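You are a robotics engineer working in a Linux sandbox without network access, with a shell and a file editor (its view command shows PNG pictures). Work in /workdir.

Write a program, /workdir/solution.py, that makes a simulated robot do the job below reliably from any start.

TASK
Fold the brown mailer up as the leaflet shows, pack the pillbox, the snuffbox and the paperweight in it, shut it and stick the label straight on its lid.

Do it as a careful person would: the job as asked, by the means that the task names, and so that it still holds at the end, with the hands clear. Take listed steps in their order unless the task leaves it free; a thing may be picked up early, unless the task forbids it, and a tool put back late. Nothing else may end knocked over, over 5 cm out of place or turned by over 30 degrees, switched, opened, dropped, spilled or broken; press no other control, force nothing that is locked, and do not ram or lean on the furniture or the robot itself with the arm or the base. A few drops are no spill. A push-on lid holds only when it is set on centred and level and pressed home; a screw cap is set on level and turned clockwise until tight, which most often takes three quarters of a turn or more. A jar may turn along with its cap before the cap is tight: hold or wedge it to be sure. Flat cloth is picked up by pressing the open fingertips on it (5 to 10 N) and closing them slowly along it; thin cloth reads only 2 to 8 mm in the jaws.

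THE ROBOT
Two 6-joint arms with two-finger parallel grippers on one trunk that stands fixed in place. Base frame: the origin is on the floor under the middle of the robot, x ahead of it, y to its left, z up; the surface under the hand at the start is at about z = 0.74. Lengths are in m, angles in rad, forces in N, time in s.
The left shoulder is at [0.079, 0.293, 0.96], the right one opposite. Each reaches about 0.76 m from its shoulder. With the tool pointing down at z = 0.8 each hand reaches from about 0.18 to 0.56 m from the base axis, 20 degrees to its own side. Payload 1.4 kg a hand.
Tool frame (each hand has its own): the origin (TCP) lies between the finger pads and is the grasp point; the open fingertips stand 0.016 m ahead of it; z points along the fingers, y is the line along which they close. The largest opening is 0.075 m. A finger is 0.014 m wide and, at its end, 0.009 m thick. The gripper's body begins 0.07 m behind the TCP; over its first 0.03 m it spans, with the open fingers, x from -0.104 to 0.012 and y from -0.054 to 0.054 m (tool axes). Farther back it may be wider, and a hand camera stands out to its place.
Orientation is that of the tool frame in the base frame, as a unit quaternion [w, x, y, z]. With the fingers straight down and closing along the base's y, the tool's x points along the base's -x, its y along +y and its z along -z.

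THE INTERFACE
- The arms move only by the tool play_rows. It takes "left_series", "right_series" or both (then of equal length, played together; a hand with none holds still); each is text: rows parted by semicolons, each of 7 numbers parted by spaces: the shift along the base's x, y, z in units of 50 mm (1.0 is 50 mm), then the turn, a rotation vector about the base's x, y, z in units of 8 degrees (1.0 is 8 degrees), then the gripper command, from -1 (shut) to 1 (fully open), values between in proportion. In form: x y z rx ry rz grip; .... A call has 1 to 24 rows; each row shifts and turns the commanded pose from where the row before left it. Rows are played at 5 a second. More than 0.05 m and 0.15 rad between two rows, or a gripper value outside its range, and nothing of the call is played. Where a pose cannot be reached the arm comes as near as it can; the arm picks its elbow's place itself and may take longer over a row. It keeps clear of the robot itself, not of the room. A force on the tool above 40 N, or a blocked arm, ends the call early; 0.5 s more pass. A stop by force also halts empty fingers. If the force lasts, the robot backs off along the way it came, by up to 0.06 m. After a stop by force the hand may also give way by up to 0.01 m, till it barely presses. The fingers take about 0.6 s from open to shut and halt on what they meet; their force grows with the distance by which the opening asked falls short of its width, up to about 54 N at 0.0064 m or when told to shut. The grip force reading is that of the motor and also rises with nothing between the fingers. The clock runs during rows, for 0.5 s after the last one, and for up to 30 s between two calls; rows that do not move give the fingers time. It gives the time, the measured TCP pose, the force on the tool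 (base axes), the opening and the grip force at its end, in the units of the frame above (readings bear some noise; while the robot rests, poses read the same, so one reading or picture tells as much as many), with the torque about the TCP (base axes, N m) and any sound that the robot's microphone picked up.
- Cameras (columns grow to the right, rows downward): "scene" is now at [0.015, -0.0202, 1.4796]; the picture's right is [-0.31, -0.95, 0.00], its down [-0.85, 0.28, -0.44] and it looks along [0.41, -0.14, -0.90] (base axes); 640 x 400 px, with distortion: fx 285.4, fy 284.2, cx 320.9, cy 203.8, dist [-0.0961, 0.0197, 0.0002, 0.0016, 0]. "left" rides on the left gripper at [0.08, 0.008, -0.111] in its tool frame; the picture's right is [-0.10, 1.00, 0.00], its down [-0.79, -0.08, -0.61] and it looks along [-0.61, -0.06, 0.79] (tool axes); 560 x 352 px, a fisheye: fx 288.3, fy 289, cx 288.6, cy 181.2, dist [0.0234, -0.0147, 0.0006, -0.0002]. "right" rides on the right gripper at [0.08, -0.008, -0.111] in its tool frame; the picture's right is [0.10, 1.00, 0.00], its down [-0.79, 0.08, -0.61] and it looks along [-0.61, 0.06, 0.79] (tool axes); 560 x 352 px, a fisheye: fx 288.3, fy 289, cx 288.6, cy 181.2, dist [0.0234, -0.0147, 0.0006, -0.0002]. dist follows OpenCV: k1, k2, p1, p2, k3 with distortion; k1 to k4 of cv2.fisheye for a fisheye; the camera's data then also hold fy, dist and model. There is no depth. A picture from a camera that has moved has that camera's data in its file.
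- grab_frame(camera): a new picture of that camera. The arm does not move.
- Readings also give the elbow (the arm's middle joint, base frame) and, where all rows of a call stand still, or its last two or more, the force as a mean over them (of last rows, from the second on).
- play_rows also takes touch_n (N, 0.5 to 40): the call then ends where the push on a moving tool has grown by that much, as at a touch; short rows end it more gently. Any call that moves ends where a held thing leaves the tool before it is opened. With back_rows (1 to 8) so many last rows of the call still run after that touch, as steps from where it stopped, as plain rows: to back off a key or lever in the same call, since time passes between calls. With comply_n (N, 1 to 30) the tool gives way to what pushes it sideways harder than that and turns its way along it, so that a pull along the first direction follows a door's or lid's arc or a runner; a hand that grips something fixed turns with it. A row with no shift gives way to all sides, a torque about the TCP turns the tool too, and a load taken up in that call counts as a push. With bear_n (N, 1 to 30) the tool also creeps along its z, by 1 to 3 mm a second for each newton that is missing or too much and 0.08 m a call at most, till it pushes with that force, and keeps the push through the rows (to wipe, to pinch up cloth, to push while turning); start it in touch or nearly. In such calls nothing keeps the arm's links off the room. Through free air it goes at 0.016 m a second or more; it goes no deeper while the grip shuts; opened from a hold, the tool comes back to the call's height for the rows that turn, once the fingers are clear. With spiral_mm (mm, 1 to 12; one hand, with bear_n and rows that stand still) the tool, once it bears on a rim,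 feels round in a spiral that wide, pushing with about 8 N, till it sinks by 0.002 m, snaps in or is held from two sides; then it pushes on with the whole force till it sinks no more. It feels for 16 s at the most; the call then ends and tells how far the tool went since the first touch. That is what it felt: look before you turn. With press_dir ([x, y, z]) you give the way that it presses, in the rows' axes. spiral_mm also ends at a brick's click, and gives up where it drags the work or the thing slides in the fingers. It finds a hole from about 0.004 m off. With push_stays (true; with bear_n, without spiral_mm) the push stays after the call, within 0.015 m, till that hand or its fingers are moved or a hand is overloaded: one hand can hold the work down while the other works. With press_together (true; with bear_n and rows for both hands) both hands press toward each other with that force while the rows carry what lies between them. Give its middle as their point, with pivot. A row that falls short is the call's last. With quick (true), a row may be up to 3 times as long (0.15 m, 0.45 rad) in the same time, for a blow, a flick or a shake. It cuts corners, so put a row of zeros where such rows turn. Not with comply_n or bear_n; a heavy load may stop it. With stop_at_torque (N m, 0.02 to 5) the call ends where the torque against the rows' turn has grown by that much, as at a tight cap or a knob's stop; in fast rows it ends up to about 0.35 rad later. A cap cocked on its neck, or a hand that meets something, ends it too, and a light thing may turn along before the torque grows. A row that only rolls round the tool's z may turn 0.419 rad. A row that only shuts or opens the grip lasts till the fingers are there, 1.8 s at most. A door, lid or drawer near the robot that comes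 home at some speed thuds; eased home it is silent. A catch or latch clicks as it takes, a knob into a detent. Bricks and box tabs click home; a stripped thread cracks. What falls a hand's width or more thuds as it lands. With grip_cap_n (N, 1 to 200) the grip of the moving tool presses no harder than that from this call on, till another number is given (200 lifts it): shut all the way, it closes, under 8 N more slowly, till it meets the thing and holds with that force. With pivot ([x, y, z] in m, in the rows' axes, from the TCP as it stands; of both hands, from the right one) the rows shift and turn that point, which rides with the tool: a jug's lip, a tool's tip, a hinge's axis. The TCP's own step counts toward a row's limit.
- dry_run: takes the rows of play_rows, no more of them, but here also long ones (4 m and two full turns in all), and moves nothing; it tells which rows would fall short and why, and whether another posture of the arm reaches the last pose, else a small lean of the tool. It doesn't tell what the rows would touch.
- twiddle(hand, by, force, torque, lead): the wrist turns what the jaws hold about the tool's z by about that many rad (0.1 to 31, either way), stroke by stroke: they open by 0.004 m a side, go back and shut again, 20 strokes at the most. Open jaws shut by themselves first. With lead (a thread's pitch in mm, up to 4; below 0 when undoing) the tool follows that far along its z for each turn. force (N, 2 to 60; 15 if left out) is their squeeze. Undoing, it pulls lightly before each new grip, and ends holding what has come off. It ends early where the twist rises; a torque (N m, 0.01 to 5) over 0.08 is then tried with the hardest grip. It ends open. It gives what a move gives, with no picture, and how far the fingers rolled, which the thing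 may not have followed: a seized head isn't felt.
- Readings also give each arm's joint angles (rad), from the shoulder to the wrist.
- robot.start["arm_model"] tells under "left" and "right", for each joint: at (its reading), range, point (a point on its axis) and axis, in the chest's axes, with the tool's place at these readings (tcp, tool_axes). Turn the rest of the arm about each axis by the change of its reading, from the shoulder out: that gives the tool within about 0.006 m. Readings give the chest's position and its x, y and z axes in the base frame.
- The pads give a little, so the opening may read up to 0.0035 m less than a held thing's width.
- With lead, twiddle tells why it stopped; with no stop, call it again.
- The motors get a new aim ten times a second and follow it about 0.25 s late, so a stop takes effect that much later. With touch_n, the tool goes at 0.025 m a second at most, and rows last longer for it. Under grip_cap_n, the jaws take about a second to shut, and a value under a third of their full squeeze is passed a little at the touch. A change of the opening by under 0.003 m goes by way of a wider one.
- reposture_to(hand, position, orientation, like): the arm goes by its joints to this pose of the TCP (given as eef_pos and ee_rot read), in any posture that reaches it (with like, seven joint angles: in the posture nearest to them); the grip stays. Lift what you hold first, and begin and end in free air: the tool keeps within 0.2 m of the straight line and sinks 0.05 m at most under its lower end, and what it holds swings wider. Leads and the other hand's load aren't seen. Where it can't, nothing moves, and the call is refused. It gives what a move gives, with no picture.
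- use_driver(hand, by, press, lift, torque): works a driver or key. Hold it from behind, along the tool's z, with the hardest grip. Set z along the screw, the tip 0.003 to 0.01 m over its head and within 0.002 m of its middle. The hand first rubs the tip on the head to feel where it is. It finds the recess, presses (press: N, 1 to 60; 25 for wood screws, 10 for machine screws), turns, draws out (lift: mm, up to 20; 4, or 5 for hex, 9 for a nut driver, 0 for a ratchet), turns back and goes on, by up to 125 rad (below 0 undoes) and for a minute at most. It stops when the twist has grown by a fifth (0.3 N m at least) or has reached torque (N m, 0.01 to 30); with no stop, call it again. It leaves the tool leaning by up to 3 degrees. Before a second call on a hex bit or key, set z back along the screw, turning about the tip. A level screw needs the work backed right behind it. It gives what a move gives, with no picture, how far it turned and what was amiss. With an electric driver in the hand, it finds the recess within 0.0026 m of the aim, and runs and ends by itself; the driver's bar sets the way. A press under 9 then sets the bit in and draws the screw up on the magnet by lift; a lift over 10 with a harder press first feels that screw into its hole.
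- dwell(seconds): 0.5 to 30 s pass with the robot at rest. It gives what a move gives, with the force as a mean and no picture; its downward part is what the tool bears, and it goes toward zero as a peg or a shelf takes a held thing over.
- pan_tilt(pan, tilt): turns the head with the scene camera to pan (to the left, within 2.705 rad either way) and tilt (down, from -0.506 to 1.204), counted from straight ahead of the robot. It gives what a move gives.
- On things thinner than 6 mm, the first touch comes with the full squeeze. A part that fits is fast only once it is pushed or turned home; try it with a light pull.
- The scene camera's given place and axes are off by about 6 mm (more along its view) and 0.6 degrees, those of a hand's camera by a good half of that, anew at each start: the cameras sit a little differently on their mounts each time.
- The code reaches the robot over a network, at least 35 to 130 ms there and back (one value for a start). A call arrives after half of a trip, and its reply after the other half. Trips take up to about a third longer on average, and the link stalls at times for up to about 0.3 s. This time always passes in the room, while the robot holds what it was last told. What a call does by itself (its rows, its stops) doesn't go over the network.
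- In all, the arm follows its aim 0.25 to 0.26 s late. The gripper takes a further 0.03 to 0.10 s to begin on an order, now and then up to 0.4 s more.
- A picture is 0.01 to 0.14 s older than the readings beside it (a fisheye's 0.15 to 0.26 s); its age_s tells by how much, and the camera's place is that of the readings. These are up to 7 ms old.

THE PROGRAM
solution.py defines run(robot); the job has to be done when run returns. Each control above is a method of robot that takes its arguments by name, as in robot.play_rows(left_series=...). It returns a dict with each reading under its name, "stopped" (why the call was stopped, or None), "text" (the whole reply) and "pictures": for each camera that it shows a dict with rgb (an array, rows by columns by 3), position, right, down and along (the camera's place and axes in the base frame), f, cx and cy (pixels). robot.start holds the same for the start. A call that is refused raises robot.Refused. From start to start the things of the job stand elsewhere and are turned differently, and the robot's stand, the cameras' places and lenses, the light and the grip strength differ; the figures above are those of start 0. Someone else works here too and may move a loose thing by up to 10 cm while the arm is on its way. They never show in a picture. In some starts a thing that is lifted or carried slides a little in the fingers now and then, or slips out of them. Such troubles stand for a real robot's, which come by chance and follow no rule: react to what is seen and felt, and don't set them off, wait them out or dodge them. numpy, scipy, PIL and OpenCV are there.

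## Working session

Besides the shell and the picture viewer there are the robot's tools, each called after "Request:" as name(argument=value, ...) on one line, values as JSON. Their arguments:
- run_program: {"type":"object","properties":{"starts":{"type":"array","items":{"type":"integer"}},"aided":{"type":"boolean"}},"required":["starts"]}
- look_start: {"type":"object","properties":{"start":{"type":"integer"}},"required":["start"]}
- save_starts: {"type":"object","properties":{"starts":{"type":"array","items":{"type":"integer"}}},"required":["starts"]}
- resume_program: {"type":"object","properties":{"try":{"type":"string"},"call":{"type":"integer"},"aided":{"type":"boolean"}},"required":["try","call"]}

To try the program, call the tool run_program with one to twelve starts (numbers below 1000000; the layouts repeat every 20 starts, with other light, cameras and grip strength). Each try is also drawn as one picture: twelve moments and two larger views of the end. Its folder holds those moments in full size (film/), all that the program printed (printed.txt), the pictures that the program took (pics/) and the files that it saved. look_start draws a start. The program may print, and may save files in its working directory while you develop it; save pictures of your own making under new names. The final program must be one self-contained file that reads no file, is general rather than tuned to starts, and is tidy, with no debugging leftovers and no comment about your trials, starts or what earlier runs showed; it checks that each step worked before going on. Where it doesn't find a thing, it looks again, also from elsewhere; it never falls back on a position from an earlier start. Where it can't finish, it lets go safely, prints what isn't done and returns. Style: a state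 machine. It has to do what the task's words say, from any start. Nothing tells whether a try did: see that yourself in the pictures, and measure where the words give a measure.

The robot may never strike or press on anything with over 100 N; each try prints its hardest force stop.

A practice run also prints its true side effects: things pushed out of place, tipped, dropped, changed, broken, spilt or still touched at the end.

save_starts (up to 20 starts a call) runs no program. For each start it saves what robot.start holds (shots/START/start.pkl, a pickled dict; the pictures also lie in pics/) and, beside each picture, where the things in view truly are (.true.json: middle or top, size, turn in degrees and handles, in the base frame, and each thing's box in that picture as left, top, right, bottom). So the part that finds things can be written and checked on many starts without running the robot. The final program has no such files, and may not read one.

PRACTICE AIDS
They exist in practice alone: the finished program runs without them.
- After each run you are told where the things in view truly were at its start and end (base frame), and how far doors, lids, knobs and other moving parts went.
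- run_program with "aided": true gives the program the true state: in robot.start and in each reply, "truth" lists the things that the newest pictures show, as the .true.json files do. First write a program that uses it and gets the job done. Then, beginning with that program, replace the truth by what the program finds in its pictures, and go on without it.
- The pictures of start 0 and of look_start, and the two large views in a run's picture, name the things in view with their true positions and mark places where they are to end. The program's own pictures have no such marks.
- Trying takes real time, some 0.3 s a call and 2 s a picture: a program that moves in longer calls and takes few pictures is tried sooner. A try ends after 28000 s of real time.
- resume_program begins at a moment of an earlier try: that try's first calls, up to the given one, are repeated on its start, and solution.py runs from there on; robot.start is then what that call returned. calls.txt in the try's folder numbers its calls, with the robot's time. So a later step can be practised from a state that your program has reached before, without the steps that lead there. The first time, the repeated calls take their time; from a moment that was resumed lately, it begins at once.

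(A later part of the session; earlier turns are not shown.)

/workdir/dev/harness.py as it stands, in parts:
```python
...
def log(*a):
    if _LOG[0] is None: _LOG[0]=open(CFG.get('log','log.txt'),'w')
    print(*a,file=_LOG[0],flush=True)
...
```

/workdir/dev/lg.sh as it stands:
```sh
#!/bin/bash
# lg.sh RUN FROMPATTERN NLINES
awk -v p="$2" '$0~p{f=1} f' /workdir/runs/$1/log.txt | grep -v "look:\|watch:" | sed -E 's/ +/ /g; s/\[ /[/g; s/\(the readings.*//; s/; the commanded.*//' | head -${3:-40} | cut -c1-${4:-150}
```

```bash
cd /workdir && dev/lg.sh 095_start145 "== fold_ears" 200 210 | awk '/== pack_things/{exit} {print}' | sed -E 's/ (LFe|RFe|LBe|RBe|Lw|Rw|lid|tuck)=[-0-9]+//g' | grep -v "fly:3" | head -110; cat src/g_sides.py
```

```text
== fold_ears from call 186 t=398 real=683: F=84 B=79 | (412.0 -2.0 -1.2)
 204 hold_down:7 r[-5 181 3] d[2 -1 0] g49 | F=83 B=79 | (411.9 -2.0 -1.2)
 205 press_over:15 l[101 129 8] d[2 -1 -1] g0 | F=83 B=79 | (412.0 -2.0 -1.2)
 206 press_over:16 l[34 77 28] d[-7 -4 -6] g0 r[-6 180 3] d[3 0 0] g49 | F=83 B=79 Ro=2 | (411.8 -2.1 -1.1) t2
 208 press_over:19 l[-14 144 62] d[2 -1 0] g0 r[-5 180 3] d[2 0 0] g49 | F=83 B=79 | (411.7 -2.0 -1.1)
 209 fold_ears:7 l[-44 191 129] d[4 -1 1] g0 | F=83 B=79 | (411.8 -2.0 -1.1)
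 210 press_over:15 l[-85 140 8] d[2 -1 -1] g0 | F=83 B=79 | (411.6 -2.0 -1.0)
 211 press_over:16 l[-37 84 14] d[15 -8 5] g0 r[-4 182 3] d[1 -2 0] g49 | F=83 B=79 | (411.8 -2.0 -1.1)
 213 press_over:19 l[-31 140 72] d[3 -1 0] g0 r[-5 181 3] d[2 -1 0] g49 | F=83 B=79 | (411.7 -2.0 -1.1)
 214 fold_ears:7 l[-43 191 129] d[3 -1 1] g0 | F=83 B=79 | (411.8 -2.0 -1.1)
 215 fold_ears:8 r[-4 181 92] d[1 -1 1] g49 | F=83 B=79 | (411.8 -2.0 -1.1)
 SEEN q376 1.2s F=81 B=79 (413.3 2.0 -0.4) err(1 4 0.8) 
== fold_ears from call 203 t=447 real=770: F=83 B=79 | (411.9 -2.0 -1.1)
 221 hold_down:7 l[-8 41 1] d[7 -2 2] g0 | F=83 B=79 | (411.9 -2.0 -1.0)
 222 nudge_walls:6 r[-77 60 47] d[0 0 -1] g0 | F=83 B=79 | (411.8 -2.0 -1.1)
 223 nudge_walls:7 r[-54 56 49] d[-1 4 -3] g0 l[-8 41 1] d[7 -2 2] g0 | F=93 B=79 | (411.9 -2.0 -0.9)
 224 nudge_walls:8 r[-69 59 46] d[0 1 0] g0 l[-8 42 1] d[7 -3 2] g0 | F=88 B=79 | (412.0 -2.0 -0.9)
 225 nudge_walls:12 r[92 115 104] d[1 1 0] g0 | F=88 B=79 | (412.0 -2.0 -0.8)
 226 nudge_walls:13 r[46 116 109] d[-3 0 1] g0 l[-7 43 1] d[6 -4 2] g0 | F=88 B=92 | (411.7 -2.0 -0.9)
 227 nudge_walls:14 r[74 117 108] d[1 -1 -1] g0 l[-8 42 1] d[7 -3 2] g0 | F=88 B=91 | (411.9 -2.0 -0.9)
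 228 nudge_walls:15 r[3 221 91] d[0 -1 -1] g0 | F=88 B=91 | (411.8 -2.0 -0.9)
 229 leave_floor:2 l[-22 192 151] d[2 -2 -1] g0 | F=88 B=91 | (412.0 -2.0 -0.8)
 SEEN q368 1.8s F=87 B=92 (413.2 2.6 -0.2) err(1 5 0.6) 
== fold_sides from call 220 t=474 real=814: F=88 B=91 | (412.0 -2.0 -0.7)
 235 hold_down:7 l[-7 43 1] d[6 -4 2] g0 | F=88 B=90 | (411.8 -2.0 -0.9)
 236 crease_side:4 r[2 240 60] d[1 -1 0] g0 | F=88 B=90 | (411.9 -2.0 -0.8)
 237 crease_side:6 r[4 220 3] d[-1 2 -2] g0 l[-8 42 1] d[7 -3 2] g0 | F=88 B=90 | (412.6 -1.8 -0.5)
 238 crease_side:10 r[3 191 65] d[0 6 1] g0 l[-8 42 1] d[7 -3 2] g0 | F=88 B=89 Ro=8 Rt=35 Ri=15 | (412.6 -1.6 -0.3)
 240 crease_side:12 r[3 228 27] d[0 1 -1] g0 l[-7 43 1] d[6 -4 2] g0 | F=88 B=89 Rt=16 Ri=2 | (412.7 -1.7 -0.4)
 241 leave_floor:2 l[-23 191 150] d[3 -1 0] g0 | F=88 B=89 Rt=16 Ri=2 | (413.0 -1.9 -0.3)
 SEEN q363 1.5s F=86 B=90 Rt=4 Ri=14 (414.3 2.6 0.3) err(1 5 0.7) 
== fold_sides from call 234 t=500 real=857: F=88 B=89 Rt=16 Ri=2 | (413.0 -2.0 -0.3)
 247 hold_down:7 l[-8 42 1] d[7 -3 2] g0 | F=88 B=89 Rt=16 Ri=2 | (413.0 -2.0 -0.3)
 248 raise_side:12 r[2 232 9] d[1 0 0] g0 | F=88 B=89 Rt=16 Ri=2 | (413.0 -2.0 -0.4)
 249 raise_side:14 r[2 217 7] d[1 3 -1] g0 l[-8 41 1] d[7 -2 2] g0 | F=88 B=89 Rt=15 Ri=2 | (413.0 -1.9 -0.4)
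 250 raise_side:18 r[5 84 104] d[-3 -1 1] g0 l[-7 44 1] d[6 -5 2] g0 | F=88 B=81 Ro=80 Rt=32 Ri=9 | (415.9 0.9 1.2)
 252 raise_side:20 r[2 192 66] d[0 0 0] g0 l[-7 44 1] d[6 -5 2] g0 | F=88 B=81 Ro=42 Rt=17 Ri=3 | (415.9 0.8 1.2)
 253 leave_floor:2 l[-23 193 150] d[3 -3 0] g0 | F=88 B=81 Ro=42 Rt=17 Ri=3 | (416.1 0.3 1.2)
 SEEN q351 1.3s F=86 B=83 Ro=43 Rt=23 Ri=-5 (416.8 5.1 1.9) err(1 5 0.6) 
== fold_sides from call 246 t=528 real=900: F=88 B=81 Ro=42 Rt=17 Ri=3 | (416.0 0.4 1.2)
 259 hold_down:7 l[-7 43 1] d[6 -4 2] g0 | F=88 B=81 Ro=42 Rt=17 Ri=3 | (415.9 0.0 1.2)
 260 roll_side:5 r[4 187 43] d[0 1 0] g0 | F=88 B=81 Ro=42 Rt=17 Ri=3 | (415.9 0.3 1.3)
 261 roll_side:6 r[8 82 40] d[-3 0 -2] g32 l[-8 42 1] d[7 -3 2] g0 | F=87 B=81 Ro=90 Rt=69 Ri=61 | (416.0 0.3 1.4)
 263 roll_side:8 r[7 88 34] d[-3 2 -6] g19 l[-7 42 1] d[7 -3 2] g0 | F=87 B=82 Ro=90 Rt=76 Ri=84 | (415.9 0.3 1.4)
 264 lock_side:6 r[9 95 33] d[-6 0 -7] g8 | F=87 B=82 Ro=90 Rt=69 Ri=111 | (415.8 0.3 1.3)
 265 lock_side:7 r[9 95 33] d[-6 0 -7] g8 | F=87 B=82 Ro=90 Rt=69 Ri=111 | (415.8 0.3 1.3)
 266 leave_floor:2 l[-23 192 151] d[3 -2 -1] g0 | F=87 B=82 Ro=90 Rt=69 Ri=111 | (416.9 0.8 1.2)
 267 lock_side:11 r[7 97 32] d[-4 -2 -6] g8 | F=87 B=82 Ro=90 Rt=72 Ri=108 | (417.3 1.1 1.0)
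 268 lock_side:11 r[8 97 31] d[-5 -2 -5] g10 | F=87 B=82 Ro=90 Rt=76 Ri=104 | (420.1 2.9 -0.1)
 269 lock_side:11 r[9 92 31] d[-6 4 -5] g11 | F=87 B=82 Ro=90 Rt=77 Ri=104 | (426.9 7.2 -3.0)
 270 lock_side:11 r[10 88 32] d[-7 7 -6] g13 | F=87 B=82 Ro=90 Rt=77 Ri=103 | (431.9 11.0 -5.3)
 271 lock_side:13 r[11 90 31] d[-8 5 -5] g14 | F=87 B=82 Ro=90 Rt=79 Ri=101 | (431.9 11.0 -5.3)
 272 lock_side:14 r[13 88 32] d[-10 8 -6] g8 | F=87 B=82 Ro=90 Rt=68 Ri=112 | (425.4 8.9 -1.5)
 273 lock_side:15 r[1 96 23] d[2 -1 3] g15 | F=87 B=82 Ro=90 Rt=69 Ri=105 | (419.9 -1.8 -3.3)
 274 lock_side:16 r[4 95 31] d[-1 1 -1] g69 | F=87 B=82 Ro=60 Rt=44 Ri=65 | (419.4 -1.0 -3.1)
 275 lock_side:17 r[-23 94 100] d[1 1 0] g69 | F=87 B=82 Ro=52 Rt=43 Ri=65 | (417.9 0.1 -4.2)
 SEEN q361 1.2s F=86 B=84 Ro=52 Rt=41 Ri=66 (419.4 4.4 -3.5) err(1 4 0.8) 
== fold_sides from call 258 t=567 real=968: F=87 B=82 Ro=52 Rt=43 Ri=65 | (418.0 0.1 -4.2)
 281 hold_down:7 l[-6 42 2] d[5 -3 1] g0 | F=87 B=82 Ro=52 Rt=43 Ri=65 | (417.9 0.2 -4.1)
 282 nudge_walls:6 r[-79 61 45] d[2 -1 1] g0 | F=87 B=82 Ro=52 Rt=43 Ri=65 | (417.8 0.2 -4.1)
 283 nudge_walls:7 r[-54 57 48] d[-1 3 -2] g0 l[-8 42 1] d[7 -3 2] g0 | F=93 B=82 Ro=52 Rt=43 Ri=65 | (418.0 0.2 -4.1)
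 284 nudge_walls:8 r[-70 60 46] d[1 0 0] g0 l[-6 42 1] d[5 -3 2] g0 | F=88 B=82 Ro=52 Rt=43 Ri=65 | (417.9 0.2 -4.1)
 285 nudge_walls:12 r[84 116 106] d[1 0 1] g0 | F=88 B=82 Ro=52 Rt=43 Ri=65 | (417.9 0.2 -4.1)
 286 nudge_walls:13 r[48 117 108] d[-5 -1 1] g0 l[-6 43 1] d[5 -4 2] g0 | F=88 B=89 Ro=52 Rt=44 Ri=65 | (418.0 0.1 -4.1)
 287 nudge_walls:14 r[73 117 108] d[1 -1 0] g0 l[-6 42 1] d[5 -3 2] g0 | F=88 B=89 Ro=52 Rt=44 Ri=65 | (417.9 0.1 -4.1)
 288 nudge_walls:15 r[2 220 90] d[1 0 0] g0 | F=88 B=89 Ro=52 Rt=44 Ri=65 | (417.9 0.1 -4.1)
 289 leave_floor:2 l[-24 191 150] d[4 -1 0] g0 | F=88 B=89 Ro=52 Rt=44 Ri=65 | (418.4 -0.2 -4.2)
 SEEN q363 1.7s F=86 B=90 Ro=52 Rt=40 Ri=66 (419.4 4.7 -3.4) err(1 5 0.5) 
== fold_sides from call 280 t=594 real=1014: F=88 B=89 Ro=52 Rt=44 Ri=65 | (418.0 -0.0 -3.9)
 295 hold_down:7 l[-7 41 1] d[6 -2 2] g0 | F=88 B=89 Ro=52 Rt=44 Ri=65 | (418.1 -0.1 -4.3)
 296 nudge_walls:6 r[-79 59 47] d[2 1 -1] g0 | F=88 B=89 Ro=52 Rt=44 Ri=65 | (418.2 0.0 -4.0)
 297 nudge_walls:7 r[-53 55 49] d[-2 5 -3] g0 l[-9 41 1] d[8 -2 2] g0 | F=93 B=89 Ro=52 Rt=44 Ri=65 | (418.1 -0.1 -4.0)
 298 nudge_walls:8 r[-69 61 46] d[0 -1 0] g0 l[-7 42 1] d[6 -3 2] g0 | F=88 B=89 Ro=52 Rt=44 Ri=65 | (418.2 0.0 -4.0)
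 299 nudge_walls:12 r[71 115 111] d[2 1 -2] g0 | F=88 B=89 Ro=52 Rt=44 Ri=65 | (418.2 0.0 -4.0)
 300 nudge_walls:13 r[48 117 110] d[-5 -1 -1] g0 l[-7 42 1] d[6 -3 2] g0 | F=88 B=89 Ro=52 Rt=44 Ri=65 | (418.2 -0.0 -4.0)
 301 nudge_walls:14 r[73 117 108] d[2 -1 0] g0 l[-7 41 1] d[6 -2 2] g0 | F=88 B=89 Ro=52 Rt=44 Ri=65 | (418.2 -0.0 -4.0)
 302 nudge_walls:15 r[2 220 92] d[1 0 -2] g0 | F=88 B=89 Ro=52 Rt=44 Ri=65 | (418.3 -0.1 -4.1)
 303 leave_floor:2 l[-23 192 150] d[3 -2 0] g0 | F=88 B=89 Ro=52 Rt=44 Ri=65 | (418.7 -0.3 -4.2)
 SEEN q367 1.4s F=87 B=89 Ro=52 Rt=40 Ri=66 (419.5 4.3 -3.3) err(0 5 1.1) 
== fold_sides from call 294 t=621 real=1058: F=88 B=89 Ro=52 Rt=44 Ri=65 | (419.0 -0.2 -4.4)
 309 hold_down:7 l[-7 41 1] d[6 -2 2] g0 | F=88 B=89 Ro=52 Rt=44 Ri=65 | (418.9 -0.4 -4.0)
 310 roll_side:5 r[3 123 54] d[2 0 0] g70 | F=88 B=89 Ro=52 Rt=44 Ri=65 | (418.8 -0.3 -4.2)
 311 roll_side:6 r[4 84 35] d[1 -1 4] g36 l[-7 40 1] d[6 -1 2] g0 | F=88 B=88 Ro=85 Rt=54 Ri=85 | (421.2 0.9 -2.3)
 313 roll_side:8 r[4 88 30] d[1 2 -2] g17 l[-6 40 1] d[5 -1 2] g0 | F=88 B=88 Ro=90 Rt=66 Ri=100 | (421.2 0.9 -2.3)
 314 lock_side:6 r[4 94 30] d[-1 1 -4] g8 | F=88 B=88 Ro=90 Rt=68 Ri=112 | (421.1 1.0 -2.5)
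 315 lock_side:7 r[4 94 29] d[-1 1 -3] g8 | F=88 B=88 Ro=90 Rt=68 Ri=112 | (421.3 1.0 -2.5)
 316 leave_floor:2 l[-23 191 150] d[3 -1 0] g0 | F=88 B=88 Ro=90 Rt=68 Ri=112 | (422.3 1.4 -2.9)
 317 lock_side:11 r[3 91 28] d[0 5 -2] g8 | F=88 B=88 Ro=90 Rt=69 Ri=111 | (426.1 4.8 -4.1) t1
 318 lock_side:11 r[5 88 30] d[-2 7 -4] g9 | F=88 B=88 Ro=90 Rt=73 Ri=108 | (429.4 8.4 -4.7) t1
 319 lock_side:11 r[5 83 29] d[-2 12 -3] g10 | F=88 B=88 Ro=90 Rt=75 Ri=105 | (434.0 14.4 -7.4) t1
 320 lock_side:11 r[5 78 30] d[-2 18 -4] g11 | F=88 B=88 Ro=90 Rt=79 Ri=102 | (437.9 19.3 -9.9) t1
 [call 321] None ['heard: click']
 321 lock_side:13 r[6 81 28] d[-3 15 -2] g14 | F=88 B=88 Ro=90 Rt=80 Ri=100 | (438.0 17.0 -9.9)
 322 lock_side:14 r[7 91 28] d[-4 5 -2] g9 | F=88 B=88 Ro=90 Rt=78 Ri=102 | (431.3 4.0 -6.5)
 323 lock_side:15 r[-1 97 23] d[4 -2 3] g16 | F=88 B=88 Ro=90 Rt=77 Ri=102 | (429.8 -1.0 -6.5)
 324 lock_side:16 r[0 96 29] d[3 -1 1] g69 | F=88 B=88 Ro=90 Rt=77 Ri=102 | (429.8 -1.0 -6.5)
 325 lock_side:17 r[-25 95 101] d[3 0 -1] g69 | F=88 B=88 Ro=90 Rt=77 Ri=102 | (429.8 -1.0 -6.5)
 SEEN q329 1.3s F=87 B=88 Ro=91 Rt=86 Ri=102 (430.9 2.6 -5.7) err(1 4 0.7) 
== fold_sides from call 308 t=659 real=1126: F=88 B=88 Ro=90 Rt=77 Ri=102 | (429.7 -1.0 -6.4)
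 331 hold_down:7 r[-8 41 3] d[7 -2 0] g0 | F=88 B=88 Ro=90 Rt=77 Ri=102 | (429.8 -1.0 -6.5)
 332 crease_side:4 l[1 238 61] d[2 0 0] g0 | F=88 B=88 Ro=90 Rt=77 Ri=102 | (429.7 -1.0 -6.4)
 333 crease_side:6 l[1 223 2] d[2 -1 -1] g0 r[-7 40 3] d[6 -1 0] g0 | F=88 B=88 Ro=90 Rt=77 Ri=102 | (430.7 -1.3 -7.0)
 334 crease_side:10 l[0 194 65] d[1 6 1] g0 r[-7 40 4] d[6 -1 -1] g0 | F=88 B=88 Lo=8 Lt=36 Li=15 Ro=90 Rt=77 Ri=102 | (430.6 -1.3 -6.9)
 336 crease_side:12 l[0 230 25] d[3 -1 1] g0 r[-7 41 3] d[6 -2 0] g0 | F=88 B=88 Lt=16 Li=3 Ro=90 Rt=77 Ri=102 | (430.8 -1.3 -7.0)
 337 leave_floor:2 r[-22 192 151] d[2 -2 -1] g0 | F=88 B=88 Lt=16 Li=3 Ro=90 Rt=77 Ri=102 | (430.9 -1.3 -6.9)
 SEEN q328 1.2s F=87 B=89 Lt=18 (431.4 3.7 -6.3) err(1 5 0.6) 
== fold_sides from call 330 t=684 real=1170: F=88 B=88 Lt=16 Li=3 Ro=90 Rt=77 Ri=102 | (430.8 -1.3 -6.9)
 343 hold_down:7 r[-8 41 3] d[7 -2 0] g0 | F=88 B=88 Lt=16 Li=3 Ro=90 Rt=77 Ri=102 | (430.8 -1.2 -7.0)
 344 raise_side:12 l[1 231 9] d[2 1 -1] g0 | F=88 B=88 Lt=16 Li=3 Ro=90 Rt=77 Ri=102 | (430.8 -1.3 -7.0)
 345 raise_side:14 l[1 218 7] d[2 2 -1] g0 r[-8 40 3] d[7 -1 0] g0 | F=88 B=88 Lt=15 Li=3 Ro=90 Rt=77 Ri=102 | (430.8 -1.2 -6.9)


# ------------------------------------------------------ ears and side walls

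EAR_WAY = {'front': {-20: (42, 9, 8, 0.07, 0.5, -75, -20, 15, 0),
                     20: (41, 9, 9, 0.07, 0.7, -75, -20, 17, 0),
                     45: (39, 9, 10, 0.07, 0.6, -75, -18, 20, 0),
                     90: (37, 6, 12, 0.08, 0.3, -75, -5, 22, 0),
                     125: (35, 8, 14, 0.08, 0.2, -80, 4, 26, 0),
                     160: (35, 9, 14, 0.09, 0.2, -80, 6, 27, 0)},
           'back': {-20: (42, 22, 13, 0.06, 0.5, -40, -28, 37, 0),
                    0: (40, 18, 13, 0.06, 0.5, -40, -28, 35, 0),
                    45: (37, 8, 13, 0.06, 0.4, -42, -35, 34, 0),
                    90: (35, 7, 14, 0.07, 0.2, -55, -38, 25, 0),
                    125: (35, 8, 15, 0.08, 0.2, -68, -36, 10, 0),
                    150: (35, 8, 15, 0.08, 0.2, -70, -36, 5, 0)}}
EAR_TOP, EAR_WALL = {'front': 134, 'back': 142}, {'front': 90, 'back': 80}


def fold_ears(rig, mailer, hand, walls, more):
    """Sweep one side's ears of these walls far into the box, so that they spring back to square."""
    side = mailer.side(hand)
    hold_down(rig, mailer.side(OTHER[hand]), (-3, 180, 3), tilted(108, 16), 18, 50)
    for wall in walls:
        flap, rest = ear_flap(wall, min(mailer[wall], EAR_WALL[wall])), min(mailer[f'{hand} {wall} ear'], 60)
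        press_over(rig, side, flap, EAR_WAY[wall], rest, EAR_TOP[wall] + more, 5)
        rig.move(hand, [side.pose((-40, 190, 130), (-30, -10, 25))], 0.15)
    rig.play({OTHER[hand]: let_up(rig, OTHER[hand], 0.09 * EZ)})


SIDE_U, ROLL_REACH = 3, 28
SIDE_FLAP = Flap((SIDE_U, OUTER_V, CARD / 2), EY, TIP_V + 2 - OUTER_V)
CREASE = [(3, 0, 5.3, -3), (8, 0.3, 5.3, -8), (14, 1, 5.3, -14), (21, 2.5, 5.3, -20), (29, 3.3, 5.3, -22), (34, 3.5, 5.3, -20)]
RAISE = [(7, 0.5, 3.5, 8), (12, 1, 4, 9), (18, 2, 4, 11), (25, 3, 3.5, 13), (33, 4, 2.8, 16), (42, 5, 2, 19), (52, 6, 1.2, 22),
         (64, 7, 0.6, 24), (76, 8, 0.4, 26), (88, 9, 0.4, 26), (100, 10, 0.4, 26)]
ROLL = [(22, 32, 29, 30, None, 0, 0), (45, 34, 31, 32, None, 0.5, 0), (65, 38, 33, 34, None, 1.5, 0), (82, 42, 34, 36, 12, 1.8, 0.6),
        (92, 52, 35, 36, 24, 2.5, 2), (92, 76, 35, 30, 8, 2.5, 5), (92, 95, 36, 22, 0, 2.5, 6), (92, 120, 37, 12, -1, 2.5, 5.5),
        (92, 145, 37, 4, -1, 2, 3), (92, 160, 37, 1, -1, 2, 2)]


def hold_floor(rig, side):
    hold_down(rig, side, (-1, 39, 3), (96, -15, 29), 16, above=(0, 0, 90))


def leave_floor(rig, side):
    legs = [Leg(None, push=NO_PUSH), side.pose((-1, 55, 35), (96, -15, 32)), side.pose((-10, 95, 100), (96, -15, 36)), side.pose((-20, 190, 150), (70, -10, 25))]
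    rig.move(side.hand, legs, 0.15)


def crease_side(rig, side):
    """Lift a flat side strip by its cut edge, so that it keeps a kink and its edge stays off the table."""
    att, down = (0, -23, 0), -1.2 * EZ
    foot = SIDE_FLAP.point(0) * (1, 1, 0) + side.reach(att, -EY) * EY + (side.reach(att, -EZ) - 0.3) * EZ
    rig.play({side.hand: rig.swing(side.hand, side.pose(foot + (0, 15, 60), att), 0)})
    legs = [side.leg(foot + (0, 7, 10), att), side.leg(foot + 3 * EY, att, down), side.leg(foot - 2 * EY, att, down - 3 * EY)]
    stroke(rig, side.hand, legs + [side.leg(foot - EY, att, down + (rub, -4.5, 0)) for rub in (3, -3, 0)], 0.04)
    offset = side.local(rig.tip(side.hand).p) - SIDE_FLAP.point(0)
    legs = [side.leg(SIDE_FLAP.point(angle, SIDE_FLAP.radius - short) + offset, (0, -23, lean),
                     SIDE_FLAP.push(angle, 1.6 * min(1, angle / 20), bite)) for angle, short, bite, lean in CREASE]
    stroke(rig, side.hand, legs)
    rig.robot.dwell(seconds=1.5)
    stroke(rig, side.hand, [legs[3]._replace(push=NO_PUSH), side.pose(SIDE_FLAP.point(12) + 16 * EY, att)], 0.08)


def strip_point(outer, bend, reach=TIP_V - INNER_V, behind=0.0):
    """A point by a side wall's inner panel, `reach` from its hinge, with the wall folded by these angles."""
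    strip = Flap((SIDE_U, OUTER_V, CARD / 2), EY, TOP_V - OUTER_V)
    hinge = strip.point(outer) + (INNER_V - TOP_V) * strip.radial(outer + min(0.8 * bend, 92))
    return hinge + reach * strip.radial(outer + bend) - behind * strip.radial(outer + bend + 90)


def raise_side(rig, side, edge, lower):
    """Carry a side strip's kinked edge up on a fingertip till the wall nearly stands, and let it spring back.

    The fingertip meets the edge `lower` mm farther down than usual.
    """
    _, out, up = edge - SIDE_FLAP.hinge
    start = np.clip(np.degrees(np.arctan2(up, out)) - 5, RAISE[0][0], 40)
    keys = [[np.interp(start, next(zip(*RAISE)), part) for part in zip(*RAISE)]] + [key for key in RAISE if key[0] > start + 3]
    att, first = (0, -20, keys[0][3]), SIDE_FLAP.point(start, SIDE_FLAP.radius - keys[0][1])
    foot = first + (side.reach(att, -EY) - 1.5) * EY - 9 * EZ
    foot[2] = max(foot[2] - lower, 3)
    rows = rig.swing(side.hand, side.pose(foot + (0, 22, 35), att), 0)
    rig.play({side.hand: rows + rig.line(side.hand, [side.pose(foot + (0, 12, 2), att)], 0.06, after=rows[-1])})
    foot += (rig.aimed(side.hand).p - rig.tip(side.hand).p)[2] / MM * EZ
    stroke(rig, side.hand, [side.leg(foot + 8 * EY, att), side.leg(foot, att, -3.5 * EY)], 0.06)
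    offset = side.local(rig.tip(side.hand).p) - first
    legs = [side.leg(SIDE_FLAP.point(angle, SIDE_FLAP.radius - short) + offset * (1, 1, 1 - angle / 130), (0, -20 - max(0, angle - 46) / 5, lean),
                     SIDE_FLAP.push(angle, 1.6 * min(1, (angle - start + 2) / 14), bite)) for angle, short, bite, lean in keys]
    stroke(rig, side.hand, legs)
    rig.robot.dwell(seconds=2)
    stroke(rig, side.hand, [leg._replace(push=NO_PUSH) for leg in legs[-2:-7:-1]] + [legs[-6].pose.shifted(side.vector((0, 8, -5)) * MM)], 0.1)


def roll_leg(side, outer, bend, back, lean, clear, inward, down):
    """The inner fingertip on the inner panel's back, the other one `clear` of the upright wall, or shut."""
    axes = side.box.R @ about(EX, -side.sign * lean) @ attitude(0, back, 180)
    point = strip_point(outer, bend, ROLL_REACH, 4.8)
    gap = 0 if clear is None else max(0, (OUTER_V + CARD / 2 + clear - point[1]) / cosd(lean) - 3.3)
    shift = axes[:, 1] * side.sign * (gap / 2 + 3.3) + 3 * axes[:, 2]
    return Leg(Pose(side.pose(point, (0, 0, 0)).p + shift * MM, axes), gap * MM, side.wrench((0.4 * down, -inward, -down)))


def roll_side(rig, side, edge, again):
    """Roll a raised side strip over the ears and squeeze its tab along the floor into the slot."""
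    legs = [roll_leg(side, *key) for key in ROLL[4 * again:]]
    first = legs[0].pose.shifted(side.vector((0, 25, -6) if again else (0, max(12, edge[1] - 160), 0)) * MM)
    rows = rig.swing(side.hand, first * Pose((0, 0, -0.07)), 0.07 * again)
    rig.play({side.hand: rows + rig.line(side.hand, [first], after=rows[-1])})
    stroke(rig, side.hand, legs[:-2])
    rig.robot.dwell(seconds=4)
    stroke(rig, side.hand, legs[-2:])


def lock_side(rig, side):
    """Squeeze a rolled wall, and rock the hand so that the inner finger drives the tab down, till it clicks."""
    def leg(lean, down=0.0, twist=0.0, gap=0, z=26):
        leg = side.leg((SIDE_U, EAR_V + 0.5, z), (0, -35, lean), (0.2 * down, 0, -down), gap)
        return leg._replace(push=leg.push + np.r_[0, 0, 0, side.box.R @ EX * side.sign * twist])

    rig.move(side.hand, [leg(0)])
    rig.grip(side.hand, 0)
    leave_floor(rig, Side(side.box, OTHER[side.hand]))
    for lean, twist in ((-3, 1.0), (-7, 1.6), (-12, 1.6), (-17, 1.6)):
        if not rig.clicked:
            rig.move(side.hand, [leg(lean, 10, twist)])
    gap = 22 if rig.clicked else 70
    rig.grip(side.hand, 0, grip_cap_n=22)
    rig.move(side.hand, [leg(-3, 4)])
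    rig.grip(side.hand, 0.016)
    rig.move(side.hand, [leg(0, gap=gap, z=30)], grip_cap_n=200)
    rig.move(side.hand, [side.leg((SIDE_U - 25, EAR_V, 100), (0, -33, 0))], 0.1)


def nudge_walls(rig, side, back):
    """Push the front wall and pull the back wall upright, where the friction in their creases keeps them."""
    att = (0, -20, 15)
    front = np.array([-WALL_U - CARD / 2 - side.reach(att, EX), 60, 46])
    rows = rig.swing(side.hand, side.pose(front + (-25, 10, 45), att), 0)
    rows += rig.line(side.hand, [side.leg(front - 20 * EX, att)], after=rows[-1])
    rig.play({side.hand: rows})
    stroke(rig, side.hand, [side.leg(front + 2 * EX, att, 3 * EX)], 0.03)
    stroke(rig, side.hand, [side.leg(front - 12 * EX, att)], 0.02)
    hook, wing = (-10, -15, 42), Flap((WALL_U, 116, CARD / 2), EX, 108)
    behind, out = wing.point(back, behind=22), 42 * EY
    legs = [side.pose(front + (-25, 30, 45), att), side.pose((0, 165, 125), hook), side.pose(behind + out, hook), side.pose(behind, hook)]
    rig.move(side.hand, legs, 0.15)
    stroke(rig, side.hand, [side.leg(wing.point(98, behind=7), hook, -0.7 * EX)], 0.05)
    stroke(rig, side.hand, [side.leg(wing.point(84, behind=12), hook)], 0.025)
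    rig.move(side.hand, [side.pose(wing.point(84, behind=12) + out, hook), side.pose((3, 220, 90), (0, -20, 20))], 0.15)
```

```bash
cd /workdir && cat > /tmp/rolls.py <<'E'
import re,glob
for f in sorted(glob.glob('/workdir/runs/09[1-5]_*/log.txt')):
    L=open(f).read().split('\n'); seen=None; out=[]
    for i,l in enumerate(L):
        if 'SEEN' in l:
            m=re.search(r'F=(\d+) B=(\d+)',l); seen=m and m.groups()
        if 'roll_side:5' in l:
            t=re.search(r'F=(\d+) B=(\d+)',l).groups(); hand=re.search(r'roll_side:5 +(\w)',l).group(1); click=False; n=0
            for k in L[i:]:
                click|='click' in k; n+='lock_side:11' in k
                if k.startswith('=='): break
            out.append('%s seen %s/%s true %s/%s %s%d'%(hand,*seen,*t,'OK' if click else 'FAIL',n))
    print(f.split('/')[3],' | '.join(out))
E
python3 /tmp/rolls.py
```

```text
091_start80 r seen 86/91 true 87/89 OK4 | l seen 89/89 true 90/88 OK2
091_start81 r seen 87/91 true 88/89 OK4 | l seen 86/90 true 87/88 OK3
091_start82 r seen 87/89 true 88/87 OK4 | l seen 88/87 true 89/86 OK4
091_start83 r seen 86/88 true 87/86 OK4 | l seen 86/88 true 87/86 OK4
091_start84 r seen 87/90 true 88/88 OK4 | l seen 87/90 true 88/88 OK3
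091_start85 r seen 86/91 true 87/89 OK3 | l seen 86/90 true 87/89 OK2
091_start86 r seen 87/91 true 88/89 OK3 | l seen 86/90 true 88/89 OK3
091_start87 r seen 86/86 true 87/86 OK2 | l seen 86/86 true 87/86 OK4
091_start88 r seen 86/91 true 87/89 OK2 | l seen 86/90 true 87/89 OK3
091_start89 r seen 87/84 true 88/83 OK2 | l seen 86/85 true 88/84 OK2
091_start90 r seen 87/91 true 88/90 OK3 | l seen 87/91 true 88/90 OK2
091_start92 r seen 83/87 true 84/86 OK3 | l seen 90/92 true 91/91 OK4
092_start107 r seen 87/89 true 88/87 OK4 | l seen 87/88 true 88/87 FAIL4 | l seen 88/87 true 89/87 OK3
092_start108 r seen 85/90 true 86/88 FAIL4 | l seen 85/89 true 86/88 OK4
092_start109 r seen 87/89 true 88/88 OK3 | l seen 88/89 true 89/87 OK2
092_start112 r seen 85/88 true 86/87 OK2 | l seen 85/87 true 86/86 OK3
092_start91 
092_start93 r seen 86/90 true 86/89 OK3 | l seen 86/89 true 86/88 FAIL4 | l seen 86/89 true 86/88 OK3
092_start94 r seen 85/88 true 86/86 OK4 | l seen 85/87 true 86/86 OK3
092_start95 r seen 87/91 true 88/89 OK4 | l seen 87/89 true 88/88 OK4
092_start96 r seen 85/85 true 86/84 OK4 | l seen 85/86 true 86/86 OK3
092_start97 r seen 86/91 true 87/89 OK3 | l seen 85/90 true 86/89 OK3
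092_start98 r seen 87/87 true 88/85 OK3 | l seen 86/88 true 87/86 OK2
092_start99 r seen 88/90 true 89/88 OK4 | l seen 88/89 true 88/88 OK4
093_start120 r seen 85/90 true 86/88 FAIL4 | r seen 87/91 true 88/90 OK4
093_start121 r seen 83/89 true 85/88 OK3 | l seen 84/89 true 86/88 OK2
093_start122 r seen 88/91 true 88/90 OK4 | l seen 87/90 true 88/89 OK2
093_start123 r seen 87/91 true 87/90 OK2 | l seen 87/91 true 87/89 OK2
093_start125 r seen 86/90 true 87/89 OK2 | l seen 86/90 true 87/88 OK4
093_start128 r seen 84/90 true 85/88 OK4 | l seen 85/88 true 86/87 OK3
093_start129 
093_start131 r seen 87/90 true 88/88 OK4 | l seen 89/89 true 90/88 OK4
093_start132 r seen 86/90 true 87/88 OK4 | l seen 85/88 true 86/87 OK2
093_start133 r seen 88/89 true 88/88 OK2 | l seen 88/88 true 88/87 OK2
093_start134 r seen 86/89 true 87/88 OK4 | l seen 85/88 true 86/87 OK4
093_start137 r seen 85/90 true 86/88 OK2 | l seen 85/89 true 86/88 OK3
094_start120 
094_start122 r seen 87/91 true 88/90 OK2 | l seen 87/91 true 87/89 OK4
094_start123 r seen 86/91 true 87/90 OK4 | l seen 86/90 true 87/88 OK2
094_start124 r seen 86/91 true 87/90 OK2 | l seen 86/91 true 87/89 OK2
094_start126 r seen 87/91 true 87/90 OK2 | l seen 87/90 true 87/88 OK3
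094_start127 r seen 88/89 true 89/88 FAIL4 | r seen 88/88 true 89/87 OK3 | l seen 88/90 true 89/90 OK4
094_start128 r seen 85/88 true 86/86 OK3 | l seen 85/87 true 86/86 OK4
094_start129 r seen 86/89 true 87/88 OK3 | l seen 86/89 true 87/88 OK4
094_start130 r seen 86/89 true 87/87 OK3 | l seen 89/87 true 90/87 FAIL4 | l seen 88/92 true 91/91 OK4
094_start134 r seen 85/88 true 86/87 OK2 | l seen 85/87 true 86/86 FAIL4 | l seen 91/93 true 91/91 OK3
094_start135 r seen 86/91 true 87/89 OK3 | l seen 88/89 true 89/88 OK2
094_start136 r seen 87/91 true 88/90 OK3 | l seen 87/91 true 88/90 OK4
095_start140 r seen 87/92 true 88/90 OK2 | l seen 87/92 true 88/90 OK2
095_start141 r seen 86/89 true 87/88 OK2 | l seen 85/88 true 86/87 OK2
095_start142 r seen 87/90 true 88/89 OK3 | l seen 87/90 true 88/88 FAIL4 | l seen 88/89 true 89/88 OK3
095_start143 r seen 85/83 true 87/82 OK4 | l seen 86/84 true 87/83 OK3
095_start145 r seen 86/83 true 88/81 FAIL4 | r seen 87/89 true 88/89 OK4 | l seen 90/92 true 91/91 FAIL4 | l seen 88/90 true 89/90 FAIL4 | l seen 89/89 true 90/89 OK3
095_start148 r seen 86/91 true 87/90 OK3 | l seen 85/90 true 86/88 OK2
095_start149 r seen 84/86 true 85/85 OK2 | l seen 84/86 true 85/85 OK4
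095_start151 r seen 88/92 true 88/90 OK2 | l seen 88/92 true 88/90 OK4
095_start152 r seen 87/91 true 88/89 OK2 | l seen 87/90 true 88/88 OK3
095_start153 r seen 88/89 true 89/88 OK3 | l seen 88/89 true 89/88 OK2
095_start158 r seen 86/91 true 87/90 OK4 | l seen 86/91 true 87/90 OK3
095_start159 r seen 87/89 true 87/87 OK2 | l seen 86/88 true 87/87 OK2
```

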